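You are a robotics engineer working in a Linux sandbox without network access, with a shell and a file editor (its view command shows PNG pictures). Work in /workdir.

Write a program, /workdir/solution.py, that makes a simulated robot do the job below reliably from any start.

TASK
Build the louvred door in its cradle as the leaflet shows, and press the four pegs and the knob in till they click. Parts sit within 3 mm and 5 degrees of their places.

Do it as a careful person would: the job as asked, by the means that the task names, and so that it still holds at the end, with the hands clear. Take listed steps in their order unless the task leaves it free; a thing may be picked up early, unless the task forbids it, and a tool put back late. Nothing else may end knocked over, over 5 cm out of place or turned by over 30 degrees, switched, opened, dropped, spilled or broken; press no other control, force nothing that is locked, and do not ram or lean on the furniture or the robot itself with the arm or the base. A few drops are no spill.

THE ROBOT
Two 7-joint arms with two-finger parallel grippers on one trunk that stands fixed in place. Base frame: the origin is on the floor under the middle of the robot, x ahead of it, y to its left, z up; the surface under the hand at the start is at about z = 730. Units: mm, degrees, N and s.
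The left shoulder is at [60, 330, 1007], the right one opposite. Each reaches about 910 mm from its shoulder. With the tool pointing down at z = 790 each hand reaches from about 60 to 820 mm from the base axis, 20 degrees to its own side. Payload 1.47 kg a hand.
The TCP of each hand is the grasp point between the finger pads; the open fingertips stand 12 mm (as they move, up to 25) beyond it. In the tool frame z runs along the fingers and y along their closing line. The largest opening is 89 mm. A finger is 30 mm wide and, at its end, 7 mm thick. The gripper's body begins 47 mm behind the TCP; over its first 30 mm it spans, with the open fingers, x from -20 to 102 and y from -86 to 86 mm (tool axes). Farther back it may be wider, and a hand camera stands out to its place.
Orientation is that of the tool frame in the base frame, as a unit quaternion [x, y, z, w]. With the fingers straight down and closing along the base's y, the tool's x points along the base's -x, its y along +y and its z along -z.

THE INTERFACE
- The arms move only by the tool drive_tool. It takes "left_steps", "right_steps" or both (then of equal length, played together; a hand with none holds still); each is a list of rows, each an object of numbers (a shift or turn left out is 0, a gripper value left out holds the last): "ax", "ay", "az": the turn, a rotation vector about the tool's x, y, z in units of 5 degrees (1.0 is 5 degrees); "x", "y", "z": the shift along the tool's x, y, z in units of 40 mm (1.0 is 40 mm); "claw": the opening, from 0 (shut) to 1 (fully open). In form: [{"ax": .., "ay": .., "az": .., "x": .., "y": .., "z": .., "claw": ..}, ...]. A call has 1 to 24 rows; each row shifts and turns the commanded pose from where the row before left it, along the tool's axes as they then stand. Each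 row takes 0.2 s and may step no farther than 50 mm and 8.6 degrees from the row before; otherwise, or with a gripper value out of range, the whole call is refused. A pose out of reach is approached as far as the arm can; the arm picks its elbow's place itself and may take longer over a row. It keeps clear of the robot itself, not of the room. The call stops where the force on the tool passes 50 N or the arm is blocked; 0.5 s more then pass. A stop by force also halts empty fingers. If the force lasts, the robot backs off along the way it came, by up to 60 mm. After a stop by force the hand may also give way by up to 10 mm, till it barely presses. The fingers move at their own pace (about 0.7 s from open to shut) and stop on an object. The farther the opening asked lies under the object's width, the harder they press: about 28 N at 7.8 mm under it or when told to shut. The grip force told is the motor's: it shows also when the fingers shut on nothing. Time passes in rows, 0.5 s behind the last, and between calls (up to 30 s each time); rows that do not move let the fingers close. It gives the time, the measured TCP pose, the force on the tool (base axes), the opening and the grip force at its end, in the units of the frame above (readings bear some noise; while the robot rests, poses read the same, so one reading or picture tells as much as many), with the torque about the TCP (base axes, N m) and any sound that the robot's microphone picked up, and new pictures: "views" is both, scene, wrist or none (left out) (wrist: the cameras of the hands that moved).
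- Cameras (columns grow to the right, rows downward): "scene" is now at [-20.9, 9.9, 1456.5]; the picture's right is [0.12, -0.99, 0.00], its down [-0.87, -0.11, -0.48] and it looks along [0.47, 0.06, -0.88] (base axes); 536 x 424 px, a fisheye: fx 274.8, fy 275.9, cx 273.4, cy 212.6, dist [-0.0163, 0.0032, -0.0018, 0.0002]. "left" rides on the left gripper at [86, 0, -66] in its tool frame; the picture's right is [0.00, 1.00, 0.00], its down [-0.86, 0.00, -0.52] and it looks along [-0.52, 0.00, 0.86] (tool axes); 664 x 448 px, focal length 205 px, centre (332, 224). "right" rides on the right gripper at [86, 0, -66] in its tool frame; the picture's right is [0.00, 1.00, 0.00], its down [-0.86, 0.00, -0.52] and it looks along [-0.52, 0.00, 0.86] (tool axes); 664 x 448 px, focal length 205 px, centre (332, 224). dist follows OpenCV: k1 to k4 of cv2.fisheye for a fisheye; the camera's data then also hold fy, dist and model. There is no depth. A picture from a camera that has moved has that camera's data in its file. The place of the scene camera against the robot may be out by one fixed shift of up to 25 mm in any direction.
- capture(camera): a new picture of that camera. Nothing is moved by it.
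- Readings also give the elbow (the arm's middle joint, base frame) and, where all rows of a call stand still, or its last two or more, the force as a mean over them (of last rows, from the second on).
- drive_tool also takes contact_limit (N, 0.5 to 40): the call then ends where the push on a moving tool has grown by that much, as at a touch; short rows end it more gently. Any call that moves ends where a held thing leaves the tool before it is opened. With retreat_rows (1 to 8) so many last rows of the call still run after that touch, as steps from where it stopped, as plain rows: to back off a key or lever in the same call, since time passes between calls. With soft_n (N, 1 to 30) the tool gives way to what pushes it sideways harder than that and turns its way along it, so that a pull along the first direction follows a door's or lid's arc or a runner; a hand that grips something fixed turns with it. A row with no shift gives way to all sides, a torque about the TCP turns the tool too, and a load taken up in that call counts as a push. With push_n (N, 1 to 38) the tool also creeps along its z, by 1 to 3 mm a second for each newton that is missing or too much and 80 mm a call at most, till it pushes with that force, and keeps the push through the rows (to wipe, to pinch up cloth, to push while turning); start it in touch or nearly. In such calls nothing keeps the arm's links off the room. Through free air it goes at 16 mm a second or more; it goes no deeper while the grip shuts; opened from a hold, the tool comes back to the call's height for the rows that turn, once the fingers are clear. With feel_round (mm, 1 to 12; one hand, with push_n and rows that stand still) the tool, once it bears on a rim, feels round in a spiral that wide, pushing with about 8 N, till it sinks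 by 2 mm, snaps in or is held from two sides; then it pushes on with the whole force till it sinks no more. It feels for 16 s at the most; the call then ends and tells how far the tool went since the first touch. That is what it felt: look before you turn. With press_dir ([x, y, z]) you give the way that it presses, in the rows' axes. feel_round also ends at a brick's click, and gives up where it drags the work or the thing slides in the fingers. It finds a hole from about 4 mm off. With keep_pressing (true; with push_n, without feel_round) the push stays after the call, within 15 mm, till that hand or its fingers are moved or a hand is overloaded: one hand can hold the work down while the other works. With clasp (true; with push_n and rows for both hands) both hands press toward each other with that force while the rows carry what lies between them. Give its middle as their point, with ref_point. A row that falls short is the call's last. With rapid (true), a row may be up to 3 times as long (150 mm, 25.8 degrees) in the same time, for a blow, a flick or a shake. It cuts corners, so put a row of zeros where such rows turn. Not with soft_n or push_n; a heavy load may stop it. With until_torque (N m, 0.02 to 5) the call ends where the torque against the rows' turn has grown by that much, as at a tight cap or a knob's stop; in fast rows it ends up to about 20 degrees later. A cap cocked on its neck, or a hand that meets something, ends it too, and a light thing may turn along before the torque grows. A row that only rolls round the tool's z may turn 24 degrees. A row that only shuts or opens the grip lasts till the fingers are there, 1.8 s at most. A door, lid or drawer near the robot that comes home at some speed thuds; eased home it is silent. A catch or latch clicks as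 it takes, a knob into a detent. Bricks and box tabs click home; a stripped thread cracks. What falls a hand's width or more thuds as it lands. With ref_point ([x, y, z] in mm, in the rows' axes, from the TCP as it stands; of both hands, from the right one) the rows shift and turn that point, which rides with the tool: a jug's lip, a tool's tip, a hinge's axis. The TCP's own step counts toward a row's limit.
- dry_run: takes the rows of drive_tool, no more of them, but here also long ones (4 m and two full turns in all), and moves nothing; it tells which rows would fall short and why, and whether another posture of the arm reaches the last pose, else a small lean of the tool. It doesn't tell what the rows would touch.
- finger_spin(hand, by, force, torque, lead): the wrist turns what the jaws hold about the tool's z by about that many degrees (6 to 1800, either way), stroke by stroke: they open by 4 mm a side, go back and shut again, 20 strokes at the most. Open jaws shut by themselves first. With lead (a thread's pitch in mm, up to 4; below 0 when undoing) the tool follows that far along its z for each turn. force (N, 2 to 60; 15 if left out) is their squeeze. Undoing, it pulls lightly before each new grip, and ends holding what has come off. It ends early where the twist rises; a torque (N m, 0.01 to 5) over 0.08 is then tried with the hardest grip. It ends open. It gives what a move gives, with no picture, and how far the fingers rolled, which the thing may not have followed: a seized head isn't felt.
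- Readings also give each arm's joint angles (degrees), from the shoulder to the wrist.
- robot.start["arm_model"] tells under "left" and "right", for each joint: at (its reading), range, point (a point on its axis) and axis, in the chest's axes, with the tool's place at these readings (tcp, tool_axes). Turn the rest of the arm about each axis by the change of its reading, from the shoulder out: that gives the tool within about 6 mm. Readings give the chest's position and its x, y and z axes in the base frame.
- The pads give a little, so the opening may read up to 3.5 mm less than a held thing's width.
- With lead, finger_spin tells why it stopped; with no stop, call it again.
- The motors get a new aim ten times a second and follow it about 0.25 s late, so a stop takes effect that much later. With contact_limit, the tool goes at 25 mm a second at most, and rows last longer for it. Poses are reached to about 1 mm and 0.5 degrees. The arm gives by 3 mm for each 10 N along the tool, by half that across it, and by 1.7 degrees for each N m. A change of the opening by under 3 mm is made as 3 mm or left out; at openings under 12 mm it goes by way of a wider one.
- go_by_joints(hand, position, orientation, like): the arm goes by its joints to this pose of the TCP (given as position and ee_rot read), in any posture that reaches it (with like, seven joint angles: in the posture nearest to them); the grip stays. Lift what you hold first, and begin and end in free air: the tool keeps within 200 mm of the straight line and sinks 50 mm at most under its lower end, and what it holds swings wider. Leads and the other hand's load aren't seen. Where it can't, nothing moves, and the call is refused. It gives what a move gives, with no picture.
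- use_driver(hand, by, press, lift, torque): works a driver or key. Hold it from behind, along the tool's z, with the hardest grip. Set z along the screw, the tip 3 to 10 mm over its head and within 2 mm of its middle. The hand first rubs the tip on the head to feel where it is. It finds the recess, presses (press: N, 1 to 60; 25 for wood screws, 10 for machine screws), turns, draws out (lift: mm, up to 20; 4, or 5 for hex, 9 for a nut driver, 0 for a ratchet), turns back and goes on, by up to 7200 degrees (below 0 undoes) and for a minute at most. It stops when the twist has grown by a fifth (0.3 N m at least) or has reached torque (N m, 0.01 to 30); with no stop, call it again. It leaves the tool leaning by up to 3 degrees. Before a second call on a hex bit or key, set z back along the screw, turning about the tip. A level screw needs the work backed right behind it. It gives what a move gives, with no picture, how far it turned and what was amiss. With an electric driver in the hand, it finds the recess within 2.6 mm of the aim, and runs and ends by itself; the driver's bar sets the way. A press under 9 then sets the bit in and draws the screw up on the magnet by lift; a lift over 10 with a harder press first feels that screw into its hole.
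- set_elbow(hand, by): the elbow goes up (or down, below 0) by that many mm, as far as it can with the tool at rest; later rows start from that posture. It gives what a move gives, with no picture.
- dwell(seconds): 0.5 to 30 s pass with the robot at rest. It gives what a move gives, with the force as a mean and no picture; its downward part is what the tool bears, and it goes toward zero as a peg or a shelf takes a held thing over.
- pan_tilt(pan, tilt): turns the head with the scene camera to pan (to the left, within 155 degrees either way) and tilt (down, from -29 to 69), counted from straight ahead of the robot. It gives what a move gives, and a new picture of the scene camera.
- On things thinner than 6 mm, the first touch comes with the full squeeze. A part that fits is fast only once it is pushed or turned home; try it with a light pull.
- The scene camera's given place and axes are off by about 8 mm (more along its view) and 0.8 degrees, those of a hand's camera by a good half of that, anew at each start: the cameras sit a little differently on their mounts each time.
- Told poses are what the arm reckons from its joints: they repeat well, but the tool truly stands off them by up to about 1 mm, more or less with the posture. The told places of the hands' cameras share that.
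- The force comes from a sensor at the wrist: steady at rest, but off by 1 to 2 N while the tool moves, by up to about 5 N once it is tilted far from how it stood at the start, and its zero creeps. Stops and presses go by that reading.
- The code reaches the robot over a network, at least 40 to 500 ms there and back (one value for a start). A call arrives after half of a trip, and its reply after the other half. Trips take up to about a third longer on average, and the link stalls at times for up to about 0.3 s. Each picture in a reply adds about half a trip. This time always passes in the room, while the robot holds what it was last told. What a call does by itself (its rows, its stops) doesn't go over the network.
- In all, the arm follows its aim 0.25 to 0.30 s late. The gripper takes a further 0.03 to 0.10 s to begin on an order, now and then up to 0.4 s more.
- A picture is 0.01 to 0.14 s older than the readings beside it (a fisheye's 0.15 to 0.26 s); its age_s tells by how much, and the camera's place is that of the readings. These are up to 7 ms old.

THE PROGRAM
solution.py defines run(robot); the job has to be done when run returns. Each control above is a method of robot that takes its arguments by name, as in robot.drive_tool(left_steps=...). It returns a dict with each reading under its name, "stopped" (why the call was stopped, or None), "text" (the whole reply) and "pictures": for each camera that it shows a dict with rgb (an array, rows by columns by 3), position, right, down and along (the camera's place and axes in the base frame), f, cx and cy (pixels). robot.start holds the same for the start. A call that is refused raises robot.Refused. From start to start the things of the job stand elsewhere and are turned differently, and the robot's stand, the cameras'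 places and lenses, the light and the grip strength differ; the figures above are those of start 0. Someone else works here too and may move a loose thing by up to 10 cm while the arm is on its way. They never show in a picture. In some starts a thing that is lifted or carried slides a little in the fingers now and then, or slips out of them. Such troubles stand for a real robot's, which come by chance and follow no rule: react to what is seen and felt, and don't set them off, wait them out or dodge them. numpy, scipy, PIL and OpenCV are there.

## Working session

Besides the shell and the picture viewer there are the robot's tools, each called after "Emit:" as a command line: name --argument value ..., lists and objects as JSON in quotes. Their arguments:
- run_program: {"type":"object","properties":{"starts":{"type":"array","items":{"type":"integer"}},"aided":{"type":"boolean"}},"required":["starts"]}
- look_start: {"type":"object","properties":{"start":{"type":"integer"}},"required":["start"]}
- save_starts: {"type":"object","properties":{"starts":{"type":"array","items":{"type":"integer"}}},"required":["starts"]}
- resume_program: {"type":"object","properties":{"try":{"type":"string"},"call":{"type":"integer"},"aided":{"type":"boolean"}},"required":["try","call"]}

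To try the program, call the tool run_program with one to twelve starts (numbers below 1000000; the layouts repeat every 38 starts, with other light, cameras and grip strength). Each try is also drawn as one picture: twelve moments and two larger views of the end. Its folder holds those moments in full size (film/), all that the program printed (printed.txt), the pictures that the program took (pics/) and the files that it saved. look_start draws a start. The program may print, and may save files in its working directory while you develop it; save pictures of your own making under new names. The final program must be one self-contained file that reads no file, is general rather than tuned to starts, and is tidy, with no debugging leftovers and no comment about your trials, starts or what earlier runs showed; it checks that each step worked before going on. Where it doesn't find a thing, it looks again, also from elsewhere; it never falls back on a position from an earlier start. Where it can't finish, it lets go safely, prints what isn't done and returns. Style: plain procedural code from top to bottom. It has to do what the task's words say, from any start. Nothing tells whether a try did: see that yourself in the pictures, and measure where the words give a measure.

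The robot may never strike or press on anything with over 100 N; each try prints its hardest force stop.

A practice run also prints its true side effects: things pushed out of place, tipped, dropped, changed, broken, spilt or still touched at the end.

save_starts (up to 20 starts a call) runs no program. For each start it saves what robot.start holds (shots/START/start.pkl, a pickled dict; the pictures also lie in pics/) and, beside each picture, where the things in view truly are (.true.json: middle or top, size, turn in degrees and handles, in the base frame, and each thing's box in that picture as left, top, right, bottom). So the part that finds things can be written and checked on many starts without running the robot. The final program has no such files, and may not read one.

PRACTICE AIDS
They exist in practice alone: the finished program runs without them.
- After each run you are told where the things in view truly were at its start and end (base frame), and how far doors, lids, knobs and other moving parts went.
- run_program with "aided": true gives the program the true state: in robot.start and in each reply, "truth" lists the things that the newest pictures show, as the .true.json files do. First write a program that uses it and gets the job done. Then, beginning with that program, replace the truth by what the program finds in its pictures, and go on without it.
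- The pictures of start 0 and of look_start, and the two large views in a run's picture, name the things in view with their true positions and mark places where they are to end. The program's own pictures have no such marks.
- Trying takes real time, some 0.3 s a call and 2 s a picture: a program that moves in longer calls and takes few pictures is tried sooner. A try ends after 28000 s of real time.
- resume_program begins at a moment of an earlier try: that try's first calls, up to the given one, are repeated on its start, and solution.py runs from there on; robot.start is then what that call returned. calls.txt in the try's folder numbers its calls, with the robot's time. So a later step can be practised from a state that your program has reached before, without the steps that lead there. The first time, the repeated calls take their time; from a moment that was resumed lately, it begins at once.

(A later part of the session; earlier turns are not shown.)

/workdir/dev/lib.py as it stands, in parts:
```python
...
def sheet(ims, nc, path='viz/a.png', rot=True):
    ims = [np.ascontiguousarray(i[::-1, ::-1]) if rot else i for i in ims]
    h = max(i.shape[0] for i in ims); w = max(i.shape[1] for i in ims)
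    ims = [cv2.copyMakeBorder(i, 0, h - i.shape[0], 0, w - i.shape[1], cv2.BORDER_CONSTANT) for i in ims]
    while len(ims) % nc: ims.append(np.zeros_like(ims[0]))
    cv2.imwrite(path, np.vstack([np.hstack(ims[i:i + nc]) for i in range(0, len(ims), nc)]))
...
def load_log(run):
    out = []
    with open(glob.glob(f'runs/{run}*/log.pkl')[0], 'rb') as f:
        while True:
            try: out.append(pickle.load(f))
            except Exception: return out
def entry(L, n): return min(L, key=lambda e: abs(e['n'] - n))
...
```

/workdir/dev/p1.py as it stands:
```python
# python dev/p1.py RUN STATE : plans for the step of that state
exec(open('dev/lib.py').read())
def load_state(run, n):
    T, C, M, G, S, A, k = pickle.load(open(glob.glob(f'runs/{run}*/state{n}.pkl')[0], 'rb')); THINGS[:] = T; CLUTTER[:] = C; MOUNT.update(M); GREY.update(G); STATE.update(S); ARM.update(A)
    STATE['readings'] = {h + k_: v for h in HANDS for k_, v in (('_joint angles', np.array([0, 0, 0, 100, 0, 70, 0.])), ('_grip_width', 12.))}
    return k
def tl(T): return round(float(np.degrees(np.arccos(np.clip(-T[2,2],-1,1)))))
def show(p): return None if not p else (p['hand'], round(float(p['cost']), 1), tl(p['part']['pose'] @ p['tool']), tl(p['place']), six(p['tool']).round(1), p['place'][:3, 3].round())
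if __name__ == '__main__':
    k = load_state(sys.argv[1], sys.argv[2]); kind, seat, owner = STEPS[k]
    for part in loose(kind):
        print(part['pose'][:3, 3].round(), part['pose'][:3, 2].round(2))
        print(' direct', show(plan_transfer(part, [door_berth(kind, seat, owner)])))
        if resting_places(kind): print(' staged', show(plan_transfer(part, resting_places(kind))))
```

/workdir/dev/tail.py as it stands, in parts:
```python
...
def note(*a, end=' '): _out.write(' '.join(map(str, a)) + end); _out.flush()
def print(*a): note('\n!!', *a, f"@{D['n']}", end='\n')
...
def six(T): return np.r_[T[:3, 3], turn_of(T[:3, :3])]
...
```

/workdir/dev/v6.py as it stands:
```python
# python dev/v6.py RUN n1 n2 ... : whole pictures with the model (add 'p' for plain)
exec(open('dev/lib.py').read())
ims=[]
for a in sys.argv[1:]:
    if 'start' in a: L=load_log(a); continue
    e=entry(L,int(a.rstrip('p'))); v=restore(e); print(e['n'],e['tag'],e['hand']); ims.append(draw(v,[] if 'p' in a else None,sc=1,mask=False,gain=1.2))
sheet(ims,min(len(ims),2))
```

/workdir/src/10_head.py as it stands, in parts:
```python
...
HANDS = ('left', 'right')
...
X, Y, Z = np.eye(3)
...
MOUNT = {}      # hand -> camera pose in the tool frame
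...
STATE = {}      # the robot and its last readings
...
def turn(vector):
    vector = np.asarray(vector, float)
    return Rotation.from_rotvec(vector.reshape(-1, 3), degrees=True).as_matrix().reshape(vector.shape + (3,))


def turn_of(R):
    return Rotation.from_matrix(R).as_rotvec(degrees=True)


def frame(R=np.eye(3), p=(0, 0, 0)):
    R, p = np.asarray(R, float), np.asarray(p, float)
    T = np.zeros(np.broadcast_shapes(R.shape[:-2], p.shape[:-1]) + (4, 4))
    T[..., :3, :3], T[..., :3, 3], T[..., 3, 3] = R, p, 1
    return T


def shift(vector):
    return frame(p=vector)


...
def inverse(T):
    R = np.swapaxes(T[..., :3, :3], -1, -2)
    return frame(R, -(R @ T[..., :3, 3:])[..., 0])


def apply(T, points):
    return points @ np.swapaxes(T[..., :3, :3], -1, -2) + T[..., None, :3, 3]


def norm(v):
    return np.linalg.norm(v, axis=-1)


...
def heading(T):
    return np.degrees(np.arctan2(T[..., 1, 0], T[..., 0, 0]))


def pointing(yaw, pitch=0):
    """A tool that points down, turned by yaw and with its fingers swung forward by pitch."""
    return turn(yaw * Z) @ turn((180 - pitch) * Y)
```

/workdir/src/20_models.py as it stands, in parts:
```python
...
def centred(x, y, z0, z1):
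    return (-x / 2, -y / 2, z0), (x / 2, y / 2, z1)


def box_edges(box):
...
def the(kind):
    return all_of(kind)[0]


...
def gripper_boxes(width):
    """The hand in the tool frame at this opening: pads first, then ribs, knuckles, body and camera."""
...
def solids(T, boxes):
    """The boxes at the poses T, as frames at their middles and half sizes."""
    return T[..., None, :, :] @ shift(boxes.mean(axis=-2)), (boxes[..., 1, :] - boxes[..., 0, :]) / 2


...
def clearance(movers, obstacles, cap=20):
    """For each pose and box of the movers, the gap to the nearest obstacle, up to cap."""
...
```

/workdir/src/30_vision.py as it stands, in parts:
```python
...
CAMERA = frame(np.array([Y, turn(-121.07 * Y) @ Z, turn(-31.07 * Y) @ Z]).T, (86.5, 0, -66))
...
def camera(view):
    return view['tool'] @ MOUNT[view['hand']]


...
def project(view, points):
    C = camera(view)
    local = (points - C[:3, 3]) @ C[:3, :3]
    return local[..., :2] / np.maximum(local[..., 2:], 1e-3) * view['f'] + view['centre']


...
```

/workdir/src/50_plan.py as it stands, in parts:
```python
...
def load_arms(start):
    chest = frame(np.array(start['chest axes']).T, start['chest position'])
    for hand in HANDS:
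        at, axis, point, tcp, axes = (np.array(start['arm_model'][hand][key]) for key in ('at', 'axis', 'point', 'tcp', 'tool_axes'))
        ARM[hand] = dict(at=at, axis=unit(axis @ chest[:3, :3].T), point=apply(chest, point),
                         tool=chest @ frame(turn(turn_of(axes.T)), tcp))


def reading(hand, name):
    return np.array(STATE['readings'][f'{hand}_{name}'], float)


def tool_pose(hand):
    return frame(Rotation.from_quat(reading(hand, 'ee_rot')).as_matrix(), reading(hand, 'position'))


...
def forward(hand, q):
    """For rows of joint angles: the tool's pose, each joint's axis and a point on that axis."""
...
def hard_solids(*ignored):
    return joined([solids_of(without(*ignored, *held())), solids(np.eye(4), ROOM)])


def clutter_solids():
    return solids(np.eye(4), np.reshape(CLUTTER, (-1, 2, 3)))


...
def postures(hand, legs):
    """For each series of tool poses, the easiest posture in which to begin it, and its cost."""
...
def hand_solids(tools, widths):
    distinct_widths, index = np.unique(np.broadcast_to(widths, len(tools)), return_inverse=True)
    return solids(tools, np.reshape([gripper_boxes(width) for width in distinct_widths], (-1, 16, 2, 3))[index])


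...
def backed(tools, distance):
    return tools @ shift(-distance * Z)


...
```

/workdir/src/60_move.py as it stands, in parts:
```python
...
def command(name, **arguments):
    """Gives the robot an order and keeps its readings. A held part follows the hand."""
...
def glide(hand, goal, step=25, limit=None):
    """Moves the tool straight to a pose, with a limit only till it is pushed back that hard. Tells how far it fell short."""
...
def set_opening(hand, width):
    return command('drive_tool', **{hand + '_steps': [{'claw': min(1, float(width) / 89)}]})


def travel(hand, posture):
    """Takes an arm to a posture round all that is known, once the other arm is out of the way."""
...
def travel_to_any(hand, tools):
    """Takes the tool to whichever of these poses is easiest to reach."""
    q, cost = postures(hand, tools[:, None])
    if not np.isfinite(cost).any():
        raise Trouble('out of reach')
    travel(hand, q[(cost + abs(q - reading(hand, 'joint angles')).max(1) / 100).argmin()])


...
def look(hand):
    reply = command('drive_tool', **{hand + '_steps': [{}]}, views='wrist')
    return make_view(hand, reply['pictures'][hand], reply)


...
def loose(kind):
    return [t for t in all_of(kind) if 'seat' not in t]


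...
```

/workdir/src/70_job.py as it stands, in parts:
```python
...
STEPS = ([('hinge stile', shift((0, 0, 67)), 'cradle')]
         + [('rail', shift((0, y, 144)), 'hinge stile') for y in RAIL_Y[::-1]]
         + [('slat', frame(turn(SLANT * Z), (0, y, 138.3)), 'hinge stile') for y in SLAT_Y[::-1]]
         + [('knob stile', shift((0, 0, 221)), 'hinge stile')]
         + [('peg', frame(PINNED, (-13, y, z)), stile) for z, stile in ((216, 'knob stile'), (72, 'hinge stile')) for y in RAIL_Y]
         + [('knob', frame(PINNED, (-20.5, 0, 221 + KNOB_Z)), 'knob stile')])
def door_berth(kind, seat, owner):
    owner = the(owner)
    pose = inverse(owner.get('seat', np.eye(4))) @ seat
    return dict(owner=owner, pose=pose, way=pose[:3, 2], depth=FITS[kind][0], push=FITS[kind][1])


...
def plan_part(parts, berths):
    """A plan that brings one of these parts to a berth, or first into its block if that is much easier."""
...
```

View /workdir/viz/a.png

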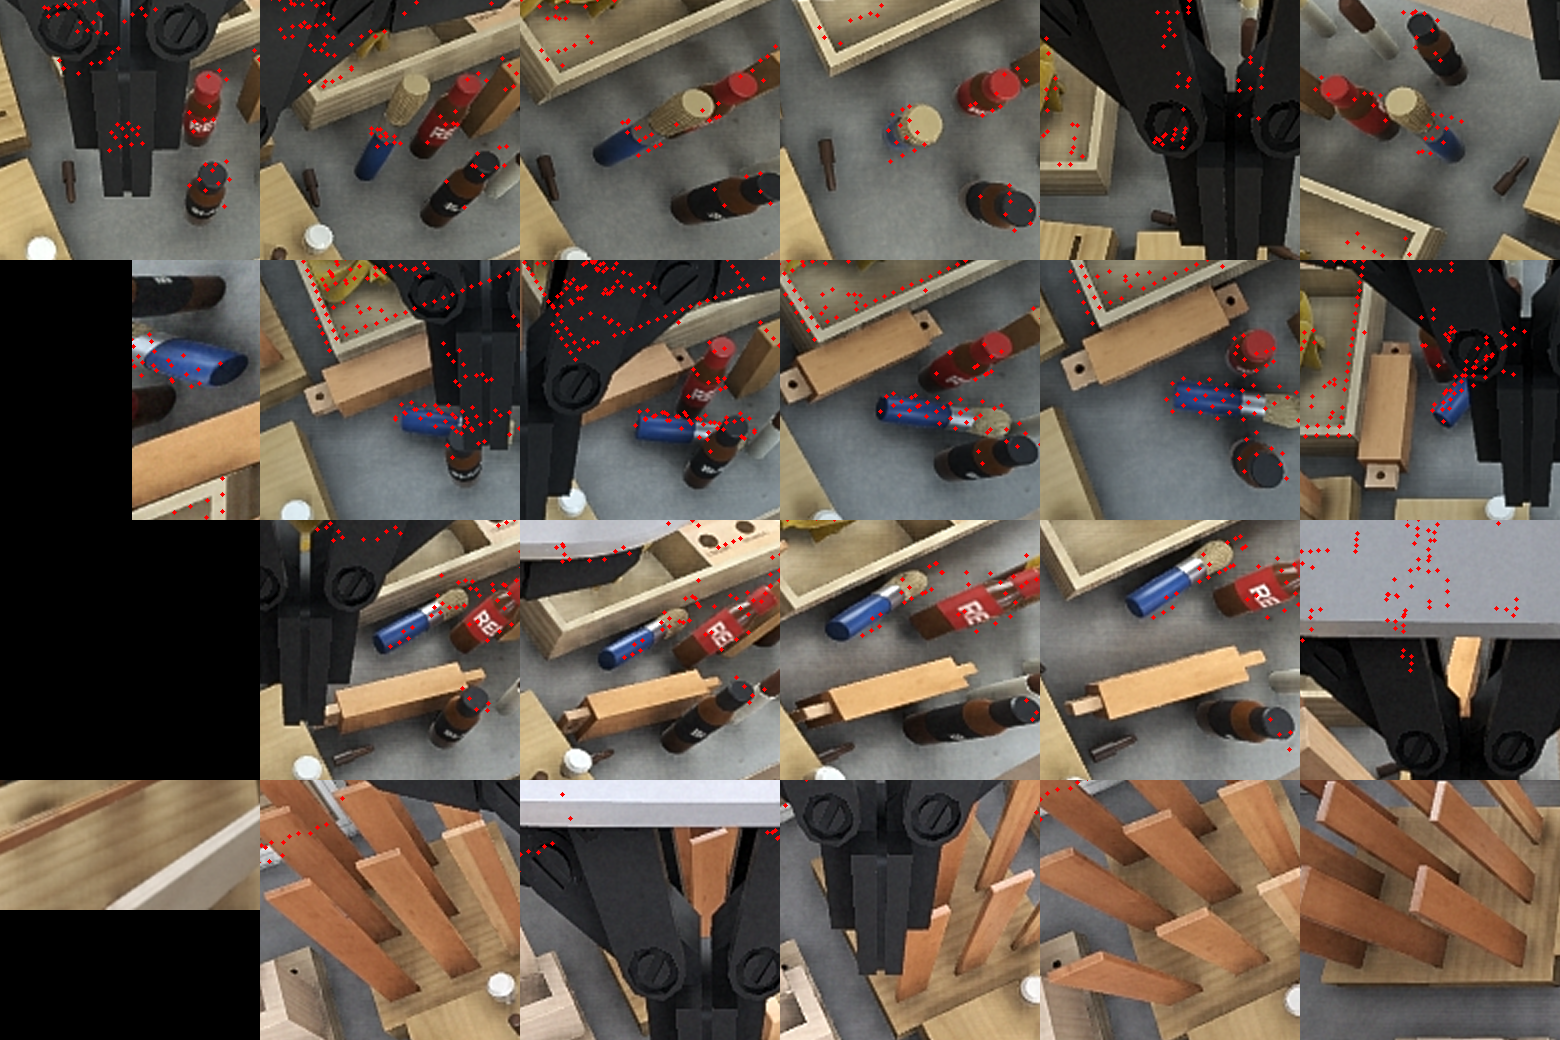

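```bash
cd /workdir && cat > dev/c3.py <<'E'
exec(open("dev/q6.py").read().split("\nif __name__")[0])
for run,st,n,p in (('039_start15','817t',815,(382.5,-251.1,811.8)),('039_start27','789t',787,(429.9,-207.4,813.5)),('039_start31','805t',803,(459.5,-207.9,810.8))):
    L=load_log(run); e=entry(L,n); load_state(run,st)
    T=e['told'].copy(); T[:3,3]=p
    hs=hand_solids(T[None],40)
    b=the('rail block')['pose']; print(run, 'tool axes', T[:3,:3].T.round(2).tolist())
    print(' clutter',clearance(hs,clutter_solids(),60).round()); print(' hard',clearance(hs,hard_solids(),60).round())
    br=[t for t in e['truth'] if 'brush' in t['name']]; print(br, [t['name'] for t in e['truth']])
    for t in br:
        c=np.array(t['centre']); print('  brush', clearance(hs,solids(shift(c),np.array([centred(26,26,-58,58)])),60).round(), apply(inverse(T),(c+58*Z)[None]).round())
E
python dev/c3.py
```

```text
039_start15 tool axes [[-0.32, 0.68, 0.66], [0.89, 0.45, -0.04], [-0.32, 0.58, -0.75]]
 clutter [[60. 60. 60. 60. 60. 60. 60. 60. 44. 40. 37. 28. 28. 54. 60. 60.]]
 hard [[ 7.  9. 13. 13. 36. 36. 46. 46. 60. 60. 60. 60. 60. 60. 60. 60.]]
[] ['hinge stile', 'knob stile', 'tenoned rail', 'tenoned rail', 'louvre slat', 'louvre slat', 'louvre slat', 'louvre slat', 'louvre slat', 'louvre slat', 'louvre slat', 'louvre slat', 'louvre slat', 'walnut peg', 'walnut peg', 'white knob']
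039_start27 tool axes [[-0.24, 0.7, 0.67], [0.94, 0.34, -0.03], [-0.25, 0.62, -0.74]]
 clutter [[47. 51. 57. 57. 53. 54. 46. 51. 44. 44. 41. 39. 44. 60. 60. 60.]]
 hard [[ 9.  8. 14. 14. 37. 38. 47. 48. 60. 60. 60. 60. 60. 60. 60. 60.]]
[{'name': 'wax brush', 'centre': [485.0, -295.0, 783.0], 'size': [27.0, 27.0, 106.0], 'yaw': -90.0, 'tilt': 0, 'foot_top_z': [730.0, 836.0]}] ['hinge stile', 'knob stile', 'tenoned rail', 'tenoned rail', 'louvre slat', 'louvre slat', 'louvre slat', 'louvre slat', 'louvre slat', 'louvre slat', 'louvre slat', 'walnut peg', 'walnut peg', 'walnut peg', 'white knob', 'wax brush']
  brush [[60. 60. 60. 60. 60. 60. 51. 51. 25. 33. 22. 13. 27. 52. 60. 60.]] [[-56.  21. -89.]]
039_start31 tool axes [[-0.29, 0.63, 0.72], [0.9, 0.44, -0.02], [-0.33, 0.64, -0.69]]
 clutter [[47. 42. 58. 54. 49. 44. 39. 35. 34. 31. 29. 29. 33. 53. 60. 60.]]
 hard [[ 8.  8. 12. 12. 36. 36. 46. 46. 57. 60. 60. 60. 60. 60. 60. 60.]]
[] ['hinge stile', 'knob stile', 'tenoned rail', 'tenoned rail', 'louvre slat', 'louvre slat', 'louvre slat', 'louvre slat', 'louvre slat', 'louvre slat', 'louvre slat', 'louvre slat', 'louvre slat', 'walnut peg', 'walnut peg', 'white knob']
```

```bash
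cd /workdir && cat > dev/c4.py <<'E'
exec(open('dev/lib.py').read())
for run in sys.argv[1:]:
    last={}
    for e in load_log(run):
        for t in e['truth'] or []:
            if any(k in t['name'] for k in ('stile','rail','slat','peg','knob')): continue
            key=t['name']; val=(t['centre'],t['tilt'])
            if last.get(key)!=val: print(run,e['n'],key,val,t['size'] if key not in last else ''); last[key]=val
E
python dev/c4.py 039_start27 039_start15 039_start31 | head -50; python dev/v6.py 039_start27 787p 830p
```

```text
039_start27 725 wax brush ([485.0, -295.0, 783.0], 0) [27.0, 27.0, 106.0]
039_start27 725 black stain bottle ([410.0, -331.0, 770.0], 0) [30.0, 30.0, 80.0]
039_start27 775 door cradle ([615.0, 210.0, 845.0], 0) [380.0, 130.0, 230.0]
787 pick knob right
830 pick knob rightTraceback (most recent call last):
  File "/workdir/dev/c4.py", line 7, in <module>
    key=t['name']; val=(t['centre'],t['tilt'])
                                    ~^^^^^^^^
KeyError: 'tilt'
```

View /workdir/viz/a.png

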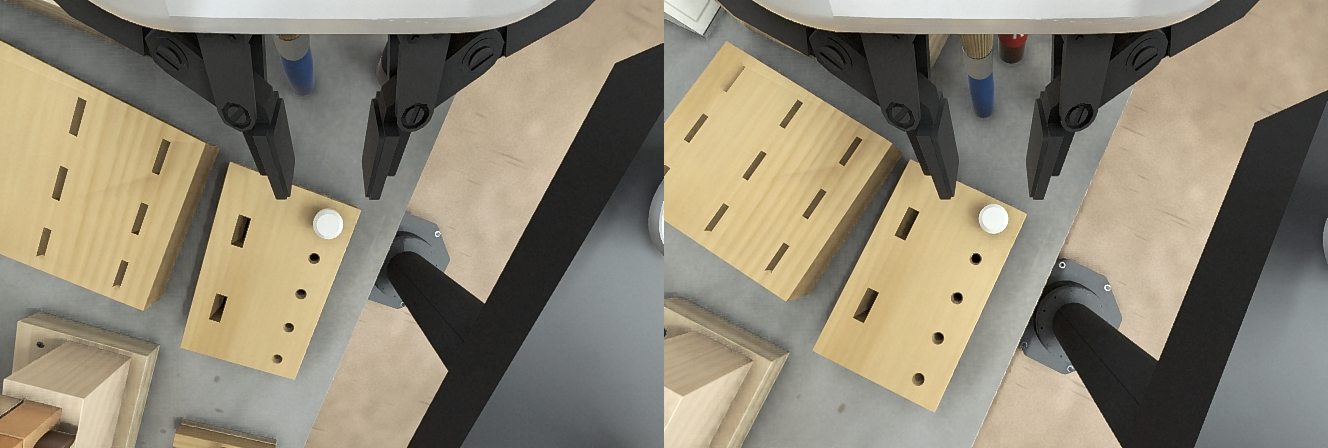

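```bash
cd /workdir && cat dev/build.py; python - <<'E'
exec(open('dev/lib.py').read())
e=entry(load_log('039_start27'),787); print(repr(e['told'].round(4).tolist()))
E
cat > dev/x_touch.py <<'E'
def run(robot):
    STATE.update(robot=robot, readings=robot.start, working='right'); MOUNT.update({hand: CAMERA for hand in HANDS}); load_arms(robot.start)
    T = np.array(TOLD); T = frame(turn(turn_of(T[:3, :3])), T[:3, 3])
    set_opening('right', 40)
    q, c = postures('right', np.array([[shift(120 * Z) @ T, T]])); travel('right', q[0]); glide('right', T)
    G = T.copy(); G[:3, 3] = (429.9, -207.4, 813.5)
    f0, m0 = reading('right', 'force'), reading('right', 'moment')
    for back in (10, 5, 2, 0, -1):
        glide('right', backed(G, back)); r = command('drive_tool', right_steps=[{}] * 3)
        f, m = reading('right', 'force') - f0, reading('right', 'moment') - m0
        p = np.cross(f, m) / (f @ f) * 1000
        note(back, reading('right', 'position'), f, m.round(3) * 1000, 'lever', p, 'joints', reading('right', 'joint angles'), end='\n')
    robot.pan_tilt(pan=-35, tilt=55)
E
```

```text
import sys, glob
s = ''.join(open(f).read() for f in sorted(glob.glob('/workdir/src/*.py')))
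a = dict(x.split('=') for x in sys.argv[2:])
if sys.argv[1:2] == ['dev']:
    s += f"\nRESUME = {a.get('resume')!r}; UPTO = {a.get('upto', 99)}\n" + open('/workdir/dev/tail.py').read()
    if 'extra' in a: s += open(a['extra']).read()
compile(s, 'solution.py', 'exec'); open('/workdir/solution.py', 'w').write(s)
[[-0.2382, 0.9383, -0.2506, 437.2], [0.7026, 0.3446, 0.6226, -231.3], [0.6705, -0.0278, -0.7414, 838.9], [0.0, 0.0, 0.0, 1.0]]
```

```bash
cd /workdir && sed -i '1i TOLD = [[-0.2382, 0.9383, -0.2506, 437.2], [0.7026, 0.3446, 0.6226, -231.3], [0.6705, -0.0278, -0.7414, 838.9], [0.0, 0.0, 0.0, 1.0]]' dev/x_touch.py && python dev/build.py dev extra=dev/x_touch.py
```

```text
(no output)
```

Emit:
run_program --starts '[27]' --aided true

```text
start 27: the program ran to its end; ended at 17 s after 14 calls; force stops 0; side effects: none; picture: runs/040_start27/film.png
truly, at the start (base frame, mm): hinge stile middle [472.0, 224.0, 763.0], turned -88.0 degrees; knob stile middle [404.0, 222.0, 763.0], turned -88.0 degrees; tenoned rail middle [490.0, -70.0, 820.0], turned -90.0 degrees; tenoned rail middle [490.0, -150.0, 820.0], turned -90.0 degrees; louvre slat middle [587.0, -69.0, 808.0], turned -97.0 degrees; louvre slat middle [580.0, -128.0, 808.0], turned -97.0 degrees; louvre slat middle [573.0, -188.0, 808.0], turned -97.0 degrees; louvre slat middle [657.0, -77.0, 808.0], turned -97.0 degrees; louvre slat middle [650.0, -136.0, 808.0], turned -97.0 degrees; louvre slat middle [642.0, -196.0, 808.0], turned -97.0 degrees; louvre slat middle [726.0, -85.0, 808.0], turned -97.0 degrees; louvre slat middle [719.0, -145.0, 808.0], turned -97.0 degrees; louvre slat middle [712.0, -204.0, 808.0], turned -97.0 degrees; walnut peg middle [379.0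, -22.0, 736.0], turned 90.0 degrees; walnut peg middle [371.0, -192.0, 736.0], turned 149.0 degrees; walnut peg middle [488.0, -231.0, 736.0], turned 163.0 degrees
truly, at the end (base frame, mm): hinge stile middle [472.0, 224.0, 763.0], turned -88.0 degrees; knob stile middle [404.0, 222.0, 763.0], turned -88.0 degrees; tenoned rail middle [490.0, -70.0, 820.0], turned -90.0 degrees; tenoned rail middle [490.0, -150.0, 820.0], turned -90.0 degrees; louvre slat middle [587.0, -69.0, 808.0], turned -97.0 degrees; louvre slat middle [580.0, -128.0, 808.0], turned -97.0 degrees; louvre slat middle [573.0, -188.0, 808.0], turned -97.0 degrees; louvre slat middle [657.0, -77.0, 808.0], turned -97.0 degrees; louvre slat middle [650.0, -136.0, 808.0], turned -97.0 degrees; louvre slat middle [642.0, -196.0, 808.0], turned -97.0 degrees; louvre slat middle [726.0, -85.0, 808.0], turned -97.0 degrees; louvre slat middle [719.0, -145.0, 808.0], turned -97.0 degrees; louvre slat middle [712.0, -204.0, 808.0], turned -97.0 degrees; walnut peg middle [379.0, -22.0, 736.0], turned 90.0 degrees; walnut peg middle [371.0, -192.0, 736.0], turned 149.0 degrees; walnut peg middle [488.0, -231.0, 736.0], turned 163.0 degrees
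```

```bash
cd /workdir && cat runs/040_start27/out.txt
```

```text
10 [ 432.4 -213.6  820.7] [-0.5 -0.1  0.3] [  0. -40. -30.] lever [ 42.9 -42.9  57.1] joints [  -2.9   12.7    1.   132.5   43.7   62.8 -141.7]
5 [ 431.2 -210.5  817.7] [-0.5 -0.2  0.2] [ 20. -20. -30.] lever [ 30.3 -33.3  42.4] joints [  -2.4   12.8    1.3  132.8   43.8   61.9 -141.3]
2 [ 430.4 -208.4  814.7] [-0.5  0.   0.3] [-10. -40. -20.] lever [ 35.3 -38.2  58.8] joints [  -2.5   13.4    1.5  132.7   44.2   61.9 -142.2]
0 [ 429.7 -207.3  813.6] [-0.2 -0.1  0.1] [ 10. -10.   0.] lever [16.7 16.7 50. ] joints [  -2.2   13.6    1.6  132.6   43.8   61.9 -141.4]
-1 [ 429.4 -207.4  812.8] [-0.4 -0.1  0.1] [ 10. -30. -20.] lever [ 27.8 -38.9  72.2] joints [  -2.4   13.4    1.6  133.2   44.8   61.3 -142.3]
```

```bash
cd /workdir && cat dev/p1.py | head -30; cat > dev/c5.py <<'E'
exec(open("dev/q6.py").read().split("\nif __name__")[0])
for run,st in (('039_start15','817t'),('039_start27','789t'),('039_start31','805t')):
    k=load_state(run,st); STATE['readings']['right_joint angles']=postures('right',frame(pointing(-60), (300, -480, 1130))[None,None])[0][0]
    plan=plan_part(loose('knob'),[door_berth(*STEPS[k])]); print(plan['hand'],plan['cost'],plan['posture'].round(), forward('right',plan['posture'][None])[0][0][:3,3])
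    print(the('rail block')['pose'][:3,3], heading(the('rail block')['pose']), loose('knob')[0]['pose'][:3,3])
E
python dev/c5.py; grep -n "shove" runs/039_start{15,27,31}/out.txt | cut -c1-120; sed -n 785,792p runs/039_start27/calls.txt; ls runs/039_start27/film
```

```text
# python dev/p1.py RUN STATE : plans for the step of that state
exec(open('dev/lib.py').read())
def load_state(run, n):
    T, C, M, G, S, A, k = pickle.load(open(glob.glob(f'runs/{run}*/state{n}.pkl')[0], 'rb')); THINGS[:] = T; CLUTTER[:] = C; MOUNT.update(M); GREY.update(G); STATE.update(S); ARM.update(A)
    STATE['readings'] = {h + k_: v for h in HANDS for k_, v in (('_joint angles', np.array([0, 0, 0, 100, 0, 70, 0.])), ('_grip_width', 12.))}
    return k
def tl(T): return round(float(np.degrees(np.arccos(np.clip(-T[2,2],-1,1)))))
def show(p): return None if not p else (p['hand'], round(float(p['cost']), 1), tl(p['part']['pose'] @ p['tool']), tl(p['place']), six(p['tool']).round(1), p['place'][:3, 3].round())
if __name__ == '__main__':
    k = load_state(sys.argv[1], sys.argv[2]); kind, seat, owner = STEPS[k]
    for part in loose(kind):
        print(part['pose'][:3, 3].round(), part['pose'][:3, 2].round(2))
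        print(' direct', show(plan_transfer(part, [door_berth(kind, seat, owner)])))
        if resting_places(kind): print(' staged', show(plan_transfer(part, resting_places(kind))))
right 9.3453390538536 [   2.   -3.   -2.  142.   26.   60. -138.] [ 387.39 -253.91  849.57]
[ 408.14 -155.13  730.53] -1.1120578034926227 [ 371.57 -231.09  763.54]
right 9.092997324126634 [  -3.   18.   -1.  121.   35.   74. -146.] [ 447.67 -226.97  838.03]
[ 454.54 -109.31  730.41] 0.06427387904974284 [ 419.7  -185.84  764.28]
right 9.182612718962673 [  -6.   23.   -0.  115.   38.   77. -146.] [ 474.52 -232.22  834.88]
[ 482.65 -109.89  730.27] 0.24143534325174124 [ 447.46 -185.32  764.3 ]
runs/039_start31/out.txt:24:15 peg@682 close knob:0 [46, 45] | shove rail(26.0 0.0)r t0@696 (26.5 -0.4) close  [59, 53] 
785 1258.8 s drive_tool
786 1260.0 s drive_tool
787 1261.1 s drive_tool
788 1262.1 s drive_tool
789 1264.5 s drive_tool
790 1266.4 s go_by_joints
791 1267.8 s drive_tool
792 1269.6 s go_by_joints
00_0s.png
01_34s.png
02_116s.png
03_171s.png
04_237s.png
05_326s.png
06_501s.png
07_692s.png
08_855s.png
09_1000s.png
10_1231s.png
11_1402s.png
```

```bash
cd /workdir && python - <<'E'
exec(open("dev/q6.py").read().split("\nif __name__")[0])
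for run,st,n in (('039_start15','817t',815),('039_start27','789t',787),('039_start31','805t',803)):
    e=entry(load_log(run),n); before=[t for t in e['things'] if t['kind']=='knob'][0]['pose']; load_state(run,st); after=loose('knob')[0]['pose']
    goal=after@inverse(before)@e['told']@shift(60*Z); print(six(inverse(e['told'])@goal), backed(goal,22)[:3,3], after[:3,2], before[:3,2])
E
python - <<'E'
s=open('/workdir/dev/x_touch.py').read()
s=s.replace("for back in (10, 5, 2, 0, -1):\n        glide('right', backed(G, back));","glide('right', G)\n    for back in (3, 6, 9, 12, 15, 18):\n        if glide('right', shift(-back * Z) @ G, 2, 4) > 2.5: back = 99\n       ")
s=s.replace("    robot.pan_tilt","        if back == 99 or norm(f) > 3: break\n    robot.pan_tilt")
open('/workdir/dev/x_touch.py','w').write(s)
E
python dev/build.py dev extra=dev/x_touch.py
```

```text
[-0.39  0.28 59.55 -0.64  1.26 -0.68] [ 382.87 -250.42  810.32] [-0.    0.05  1.  ] [0.   0.07 1.  ]
[-0.3   0.73 59.82 -0.5   1.46 -0.57] [ 428.43 -208.17  810.26] [0.01 0.03 1.  ] [0.01 0.06 1.  ]
[-0.84 -0.35 59.09 -0.2   1.28 -0.19] [ 459.04 -208.5   808.84] [ 0.03 -0.03  1.  ] [ 0.02 -0.01  1.  ]
```

Emit:
run_program --starts '[27]' --aided true

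```text
start 27: the program ran to its end; ended at 13 s after 9 calls; force stops 0; side effects: fin brush is still touched; picture: runs/041_start27/film.png
truly, at the start (base frame, mm): hinge stile middle [472.0, 224.0, 763.0], turned -88.0 degrees; knob stile middle [404.0, 222.0, 763.0], turned -88.0 degrees; tenoned rail middle [490.0, -70.0, 820.0], turned -90.0 degrees; tenoned rail middle [490.0, -150.0, 820.0], turned -90.0 degrees; louvre slat middle [587.0, -69.0, 808.0], turned -97.0 degrees; louvre slat middle [580.0, -128.0, 808.0], turned -97.0 degrees; louvre slat middle [573.0, -188.0, 808.0], turned -97.0 degrees; louvre slat middle [657.0, -77.0, 808.0], turned -97.0 degrees; louvre slat middle [650.0, -136.0, 808.0], turned -97.0 degrees; louvre slat middle [642.0, -196.0, 808.0], turned -97.0 degrees; louvre slat middle [726.0, -85.0, 808.0], turned -97.0 degrees; louvre slat middle [719.0, -145.0, 808.0], turned -97.0 degrees; louvre slat middle [712.0, -204.0, 808.0], turned -97.0 degrees; walnut peg middle [379.0, -22.0, 736.0], turned 90.0 degrees; walnut peg middle [371.0, -192.0, 736.0], turned 149.0 degrees; walnut peg middle [488.0, -231.0, 736.0], turned 163.0 degrees
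truly, at the end (base frame, mm): hinge stile middle [472.0, 224.0, 763.0], turned -88.0 degrees; knob stile middle [404.0, 222.0, 763.0], turned -88.0 degrees; tenoned rail middle [490.0, -70.0, 820.0], turned -90.0 degrees; tenoned rail middle [490.0, -150.0, 820.0], turned -90.0 degrees; louvre slat middle [587.0, -69.0, 808.0], turned -97.0 degrees; louvre slat middle [580.0, -128.0, 808.0], turned -97.0 degrees; louvre slat middle [573.0, -188.0, 808.0], turned -97.0 degrees; louvre slat middle [657.0, -77.0, 808.0], turned -97.0 degrees; louvre slat middle [650.0, -136.0, 808.0], turned -97.0 degrees; louvre slat middle [642.0, -196.0, 808.0], turned -97.0 degrees; louvre slat middle [726.0, -85.0, 808.0], turned -97.0 degrees; louvre slat middle [719.0, -145.0, 808.0], turned -97.0 degrees; louvre slat middle [712.0, -204.0, 808.0], turned -97.0 degrees; walnut peg middle [379.0, -22.0, 736.0], turned 90.0 degrees; walnut peg middle [371.0, -192.0, 736.0], turned 149.0 degrees; walnut peg middle [488.0, -231.0, 736.0], turned 163.0 degrees
```

```bash
cd /workdir && cat runs/041_start27/out.txt; ls runs/041_start27/pics
```

```text
3 [ 430.8 -207.8  811.8] [-0.3 -0.1  0.5] [-20. -40. -30.] lever [ 65.7 -54.3  28.6] joints [   4.8   13.8   -5.6  132.6   45.7   62.3 -143.1]
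99 [ 430.5 -207.5  811.8] [-0.4 -0.1  1.2] [-80. -90. -50.] lever [ 70.2 -72.   17.4] joints [   4.8   13.7   -5.6  132.7   45.7   62.2 -143.1]
000_left.json
000_left.png
000_right.json
000_right.png
000_scene.json
000_scene.png
011_scene.json
011_scene.png
```

```bash
cd /workdir && cat > dev/x_body.py <<'E'
def run(robot):
    STATE.update(robot=robot, readings=robot.start, working='right'); MOUNT.update({hand: CAMERA for hand in HANDS}); load_arms(robot.start)
    set_opening('right', 40); set_opening('left', 89)
    STATE['working'] = None
    ims = []
    for yaw in (0, 90, -90, -45):
        try:
            STATE['working'] = None; travel_to_any('right', frame(pointing(yaw), (450, -130, 980))[None])
        except Trouble as e: note(e); continue
        if not ims:
            R = np.array([X, Z * -1, -Y]).T; R[:, 0] = np.cross(R[:, 1], R[:, 2])
            C = frame([R @ turn(a * Z) for a in (180, 0, 90, -90)], (450, 150, 1090))
            STATE['working'] = None; travel_to_any('left', C @ inverse(CAMERA))
        v = look('left'); im = cv2.resize(v['rgb'][..., ::-1], None, fx=3, fy=3, interpolation=cv2.INTER_CUBIC); T = tool_pose('right')
        for box in gripper_boxes(40)[10:]:
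            for a, b, _, _ in box_edges(box):
                p = (project(v, apply(T, np.array([a, b]))) * 3 + 1).astype(int); cv2.line(im, tuple(p[0]), tuple(p[1]), (0, 255, 0), 1)
        x, y = (project(v, apply(T, -110 * Z[None]))[0] * 3).astype(int)
        ims.append(im[max(0, y - 380):, max(0, x - 380):][:760, :760]); cv2.imwrite(f'body{yaw}.png', ims[-1]); note(yaw, T[:3, 3], camera(v)[:3], end='\n')
E
python dev/build.py dev extra=dev/x_body.py
```

```text
(no output)
```

Emit:
run_program --starts '[27]' --aided true

```text
start 27: the program ran to its end; ended at 26 s after 16 calls; force stops 0; side effects: none; picture: runs/042_start27/film.png
truly, at the start (base frame, mm): hinge stile middle [472.0, 224.0, 763.0], turned -88.0 degrees; knob stile middle [404.0, 222.0, 763.0], turned -88.0 degrees; tenoned rail middle [490.0, -70.0, 820.0], turned -90.0 degrees; tenoned rail middle [490.0, -150.0, 820.0], turned -90.0 degrees; louvre slat middle [587.0, -69.0, 808.0], turned -97.0 degrees; louvre slat middle [580.0, -128.0, 808.0], turned -97.0 degrees; louvre slat middle [573.0, -188.0, 808.0], turned -97.0 degrees; louvre slat middle [657.0, -77.0, 808.0], turned -97.0 degrees; louvre slat middle [650.0, -136.0, 808.0], turned -97.0 degrees; louvre slat middle [642.0, -196.0, 808.0], turned -97.0 degrees; louvre slat middle [726.0, -85.0, 808.0], turned -97.0 degrees; louvre slat middle [719.0, -145.0, 808.0], turned -97.0 degrees; louvre slat middle [712.0, -204.0, 808.0], turned -97.0 degrees; walnut peg middle [379.0, -22.0, 736.0], turned 90.0 degrees; walnut peg middle [371.0, -192.0, 736.0], turned 149.0 degrees; walnut peg middle [488.0, -231.0, 736.0], turned 163.0 degrees
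truly, at the end (base frame, mm): hinge stile middle [472.0, 224.0, 763.0], turned -88.0 degrees; knob stile middle [404.0, 222.0, 763.0], turned -88.0 degrees; tenoned rail middle [490.0, -70.0, 820.0], turned -90.0 degrees; tenoned rail middle [490.0, -150.0, 820.0], turned -90.0 degrees; louvre slat middle [587.0, -69.0, 808.0], turned -97.0 degrees; louvre slat middle [580.0, -128.0, 808.0], turned -97.0 degrees; louvre slat middle [573.0, -188.0, 808.0], turned -97.0 degrees; louvre slat middle [657.0, -77.0, 808.0], turned -97.0 degrees; louvre slat middle [650.0, -136.0, 808.0], turned -97.0 degrees; louvre slat middle [642.0, -196.0, 808.0], turned -97.0 degrees; louvre slat middle [726.0, -85.0, 808.0], turned -97.0 degrees; louvre slat middle [719.0, -145.0, 808.0], turned -97.0 degrees; louvre slat middle [712.0, -204.0, 808.0], turned -97.0 degrees; walnut peg middle [379.0, -22.0, 736.0], turned 90.0 degrees; walnut peg middle [371.0, -192.0, 736.0], turned 149.0 degrees; walnut peg middle [488.0, -231.0, 736.0], turned 163.0 degrees
```

```bash
cd /workdir && cat runs/042_start27/out.txt | head -20; python -c "
exec(open('dev/lib.py').read())
sheet([cv2.imread(f) for f in sorted(glob.glob('runs/042_start27/body*.png'))],2,rot=False)"
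```

```text
[refused@5] [refused@7] 0 [ 450.  -130.1  980.2] [[  -1.    -0.    -0.   450.2]
 [   0.     0.    -1.   149.9]
 [   0.    -1.    -0.  1090.3]]
90 [ 449.8 -130.3  979.9] [[  -1.    -0.    -0.   450.1]
 [   0.     0.    -1.   149.9]
 [   0.    -1.    -0.  1090.3]]
-90 [ 449.7 -130.   980. ] [[  -1.    -0.    -0.   450.1]
 [   0.     0.    -1.   149.9]
 [   0.    -1.    -0.  1090.3]]
-45 [ 449.7 -130.1  980.2] [[  -1.    -0.    -0.   450.1]
 [   0.     0.    -1.   149.9]
 [   0.    -1.    -0.  1090.3]]
```

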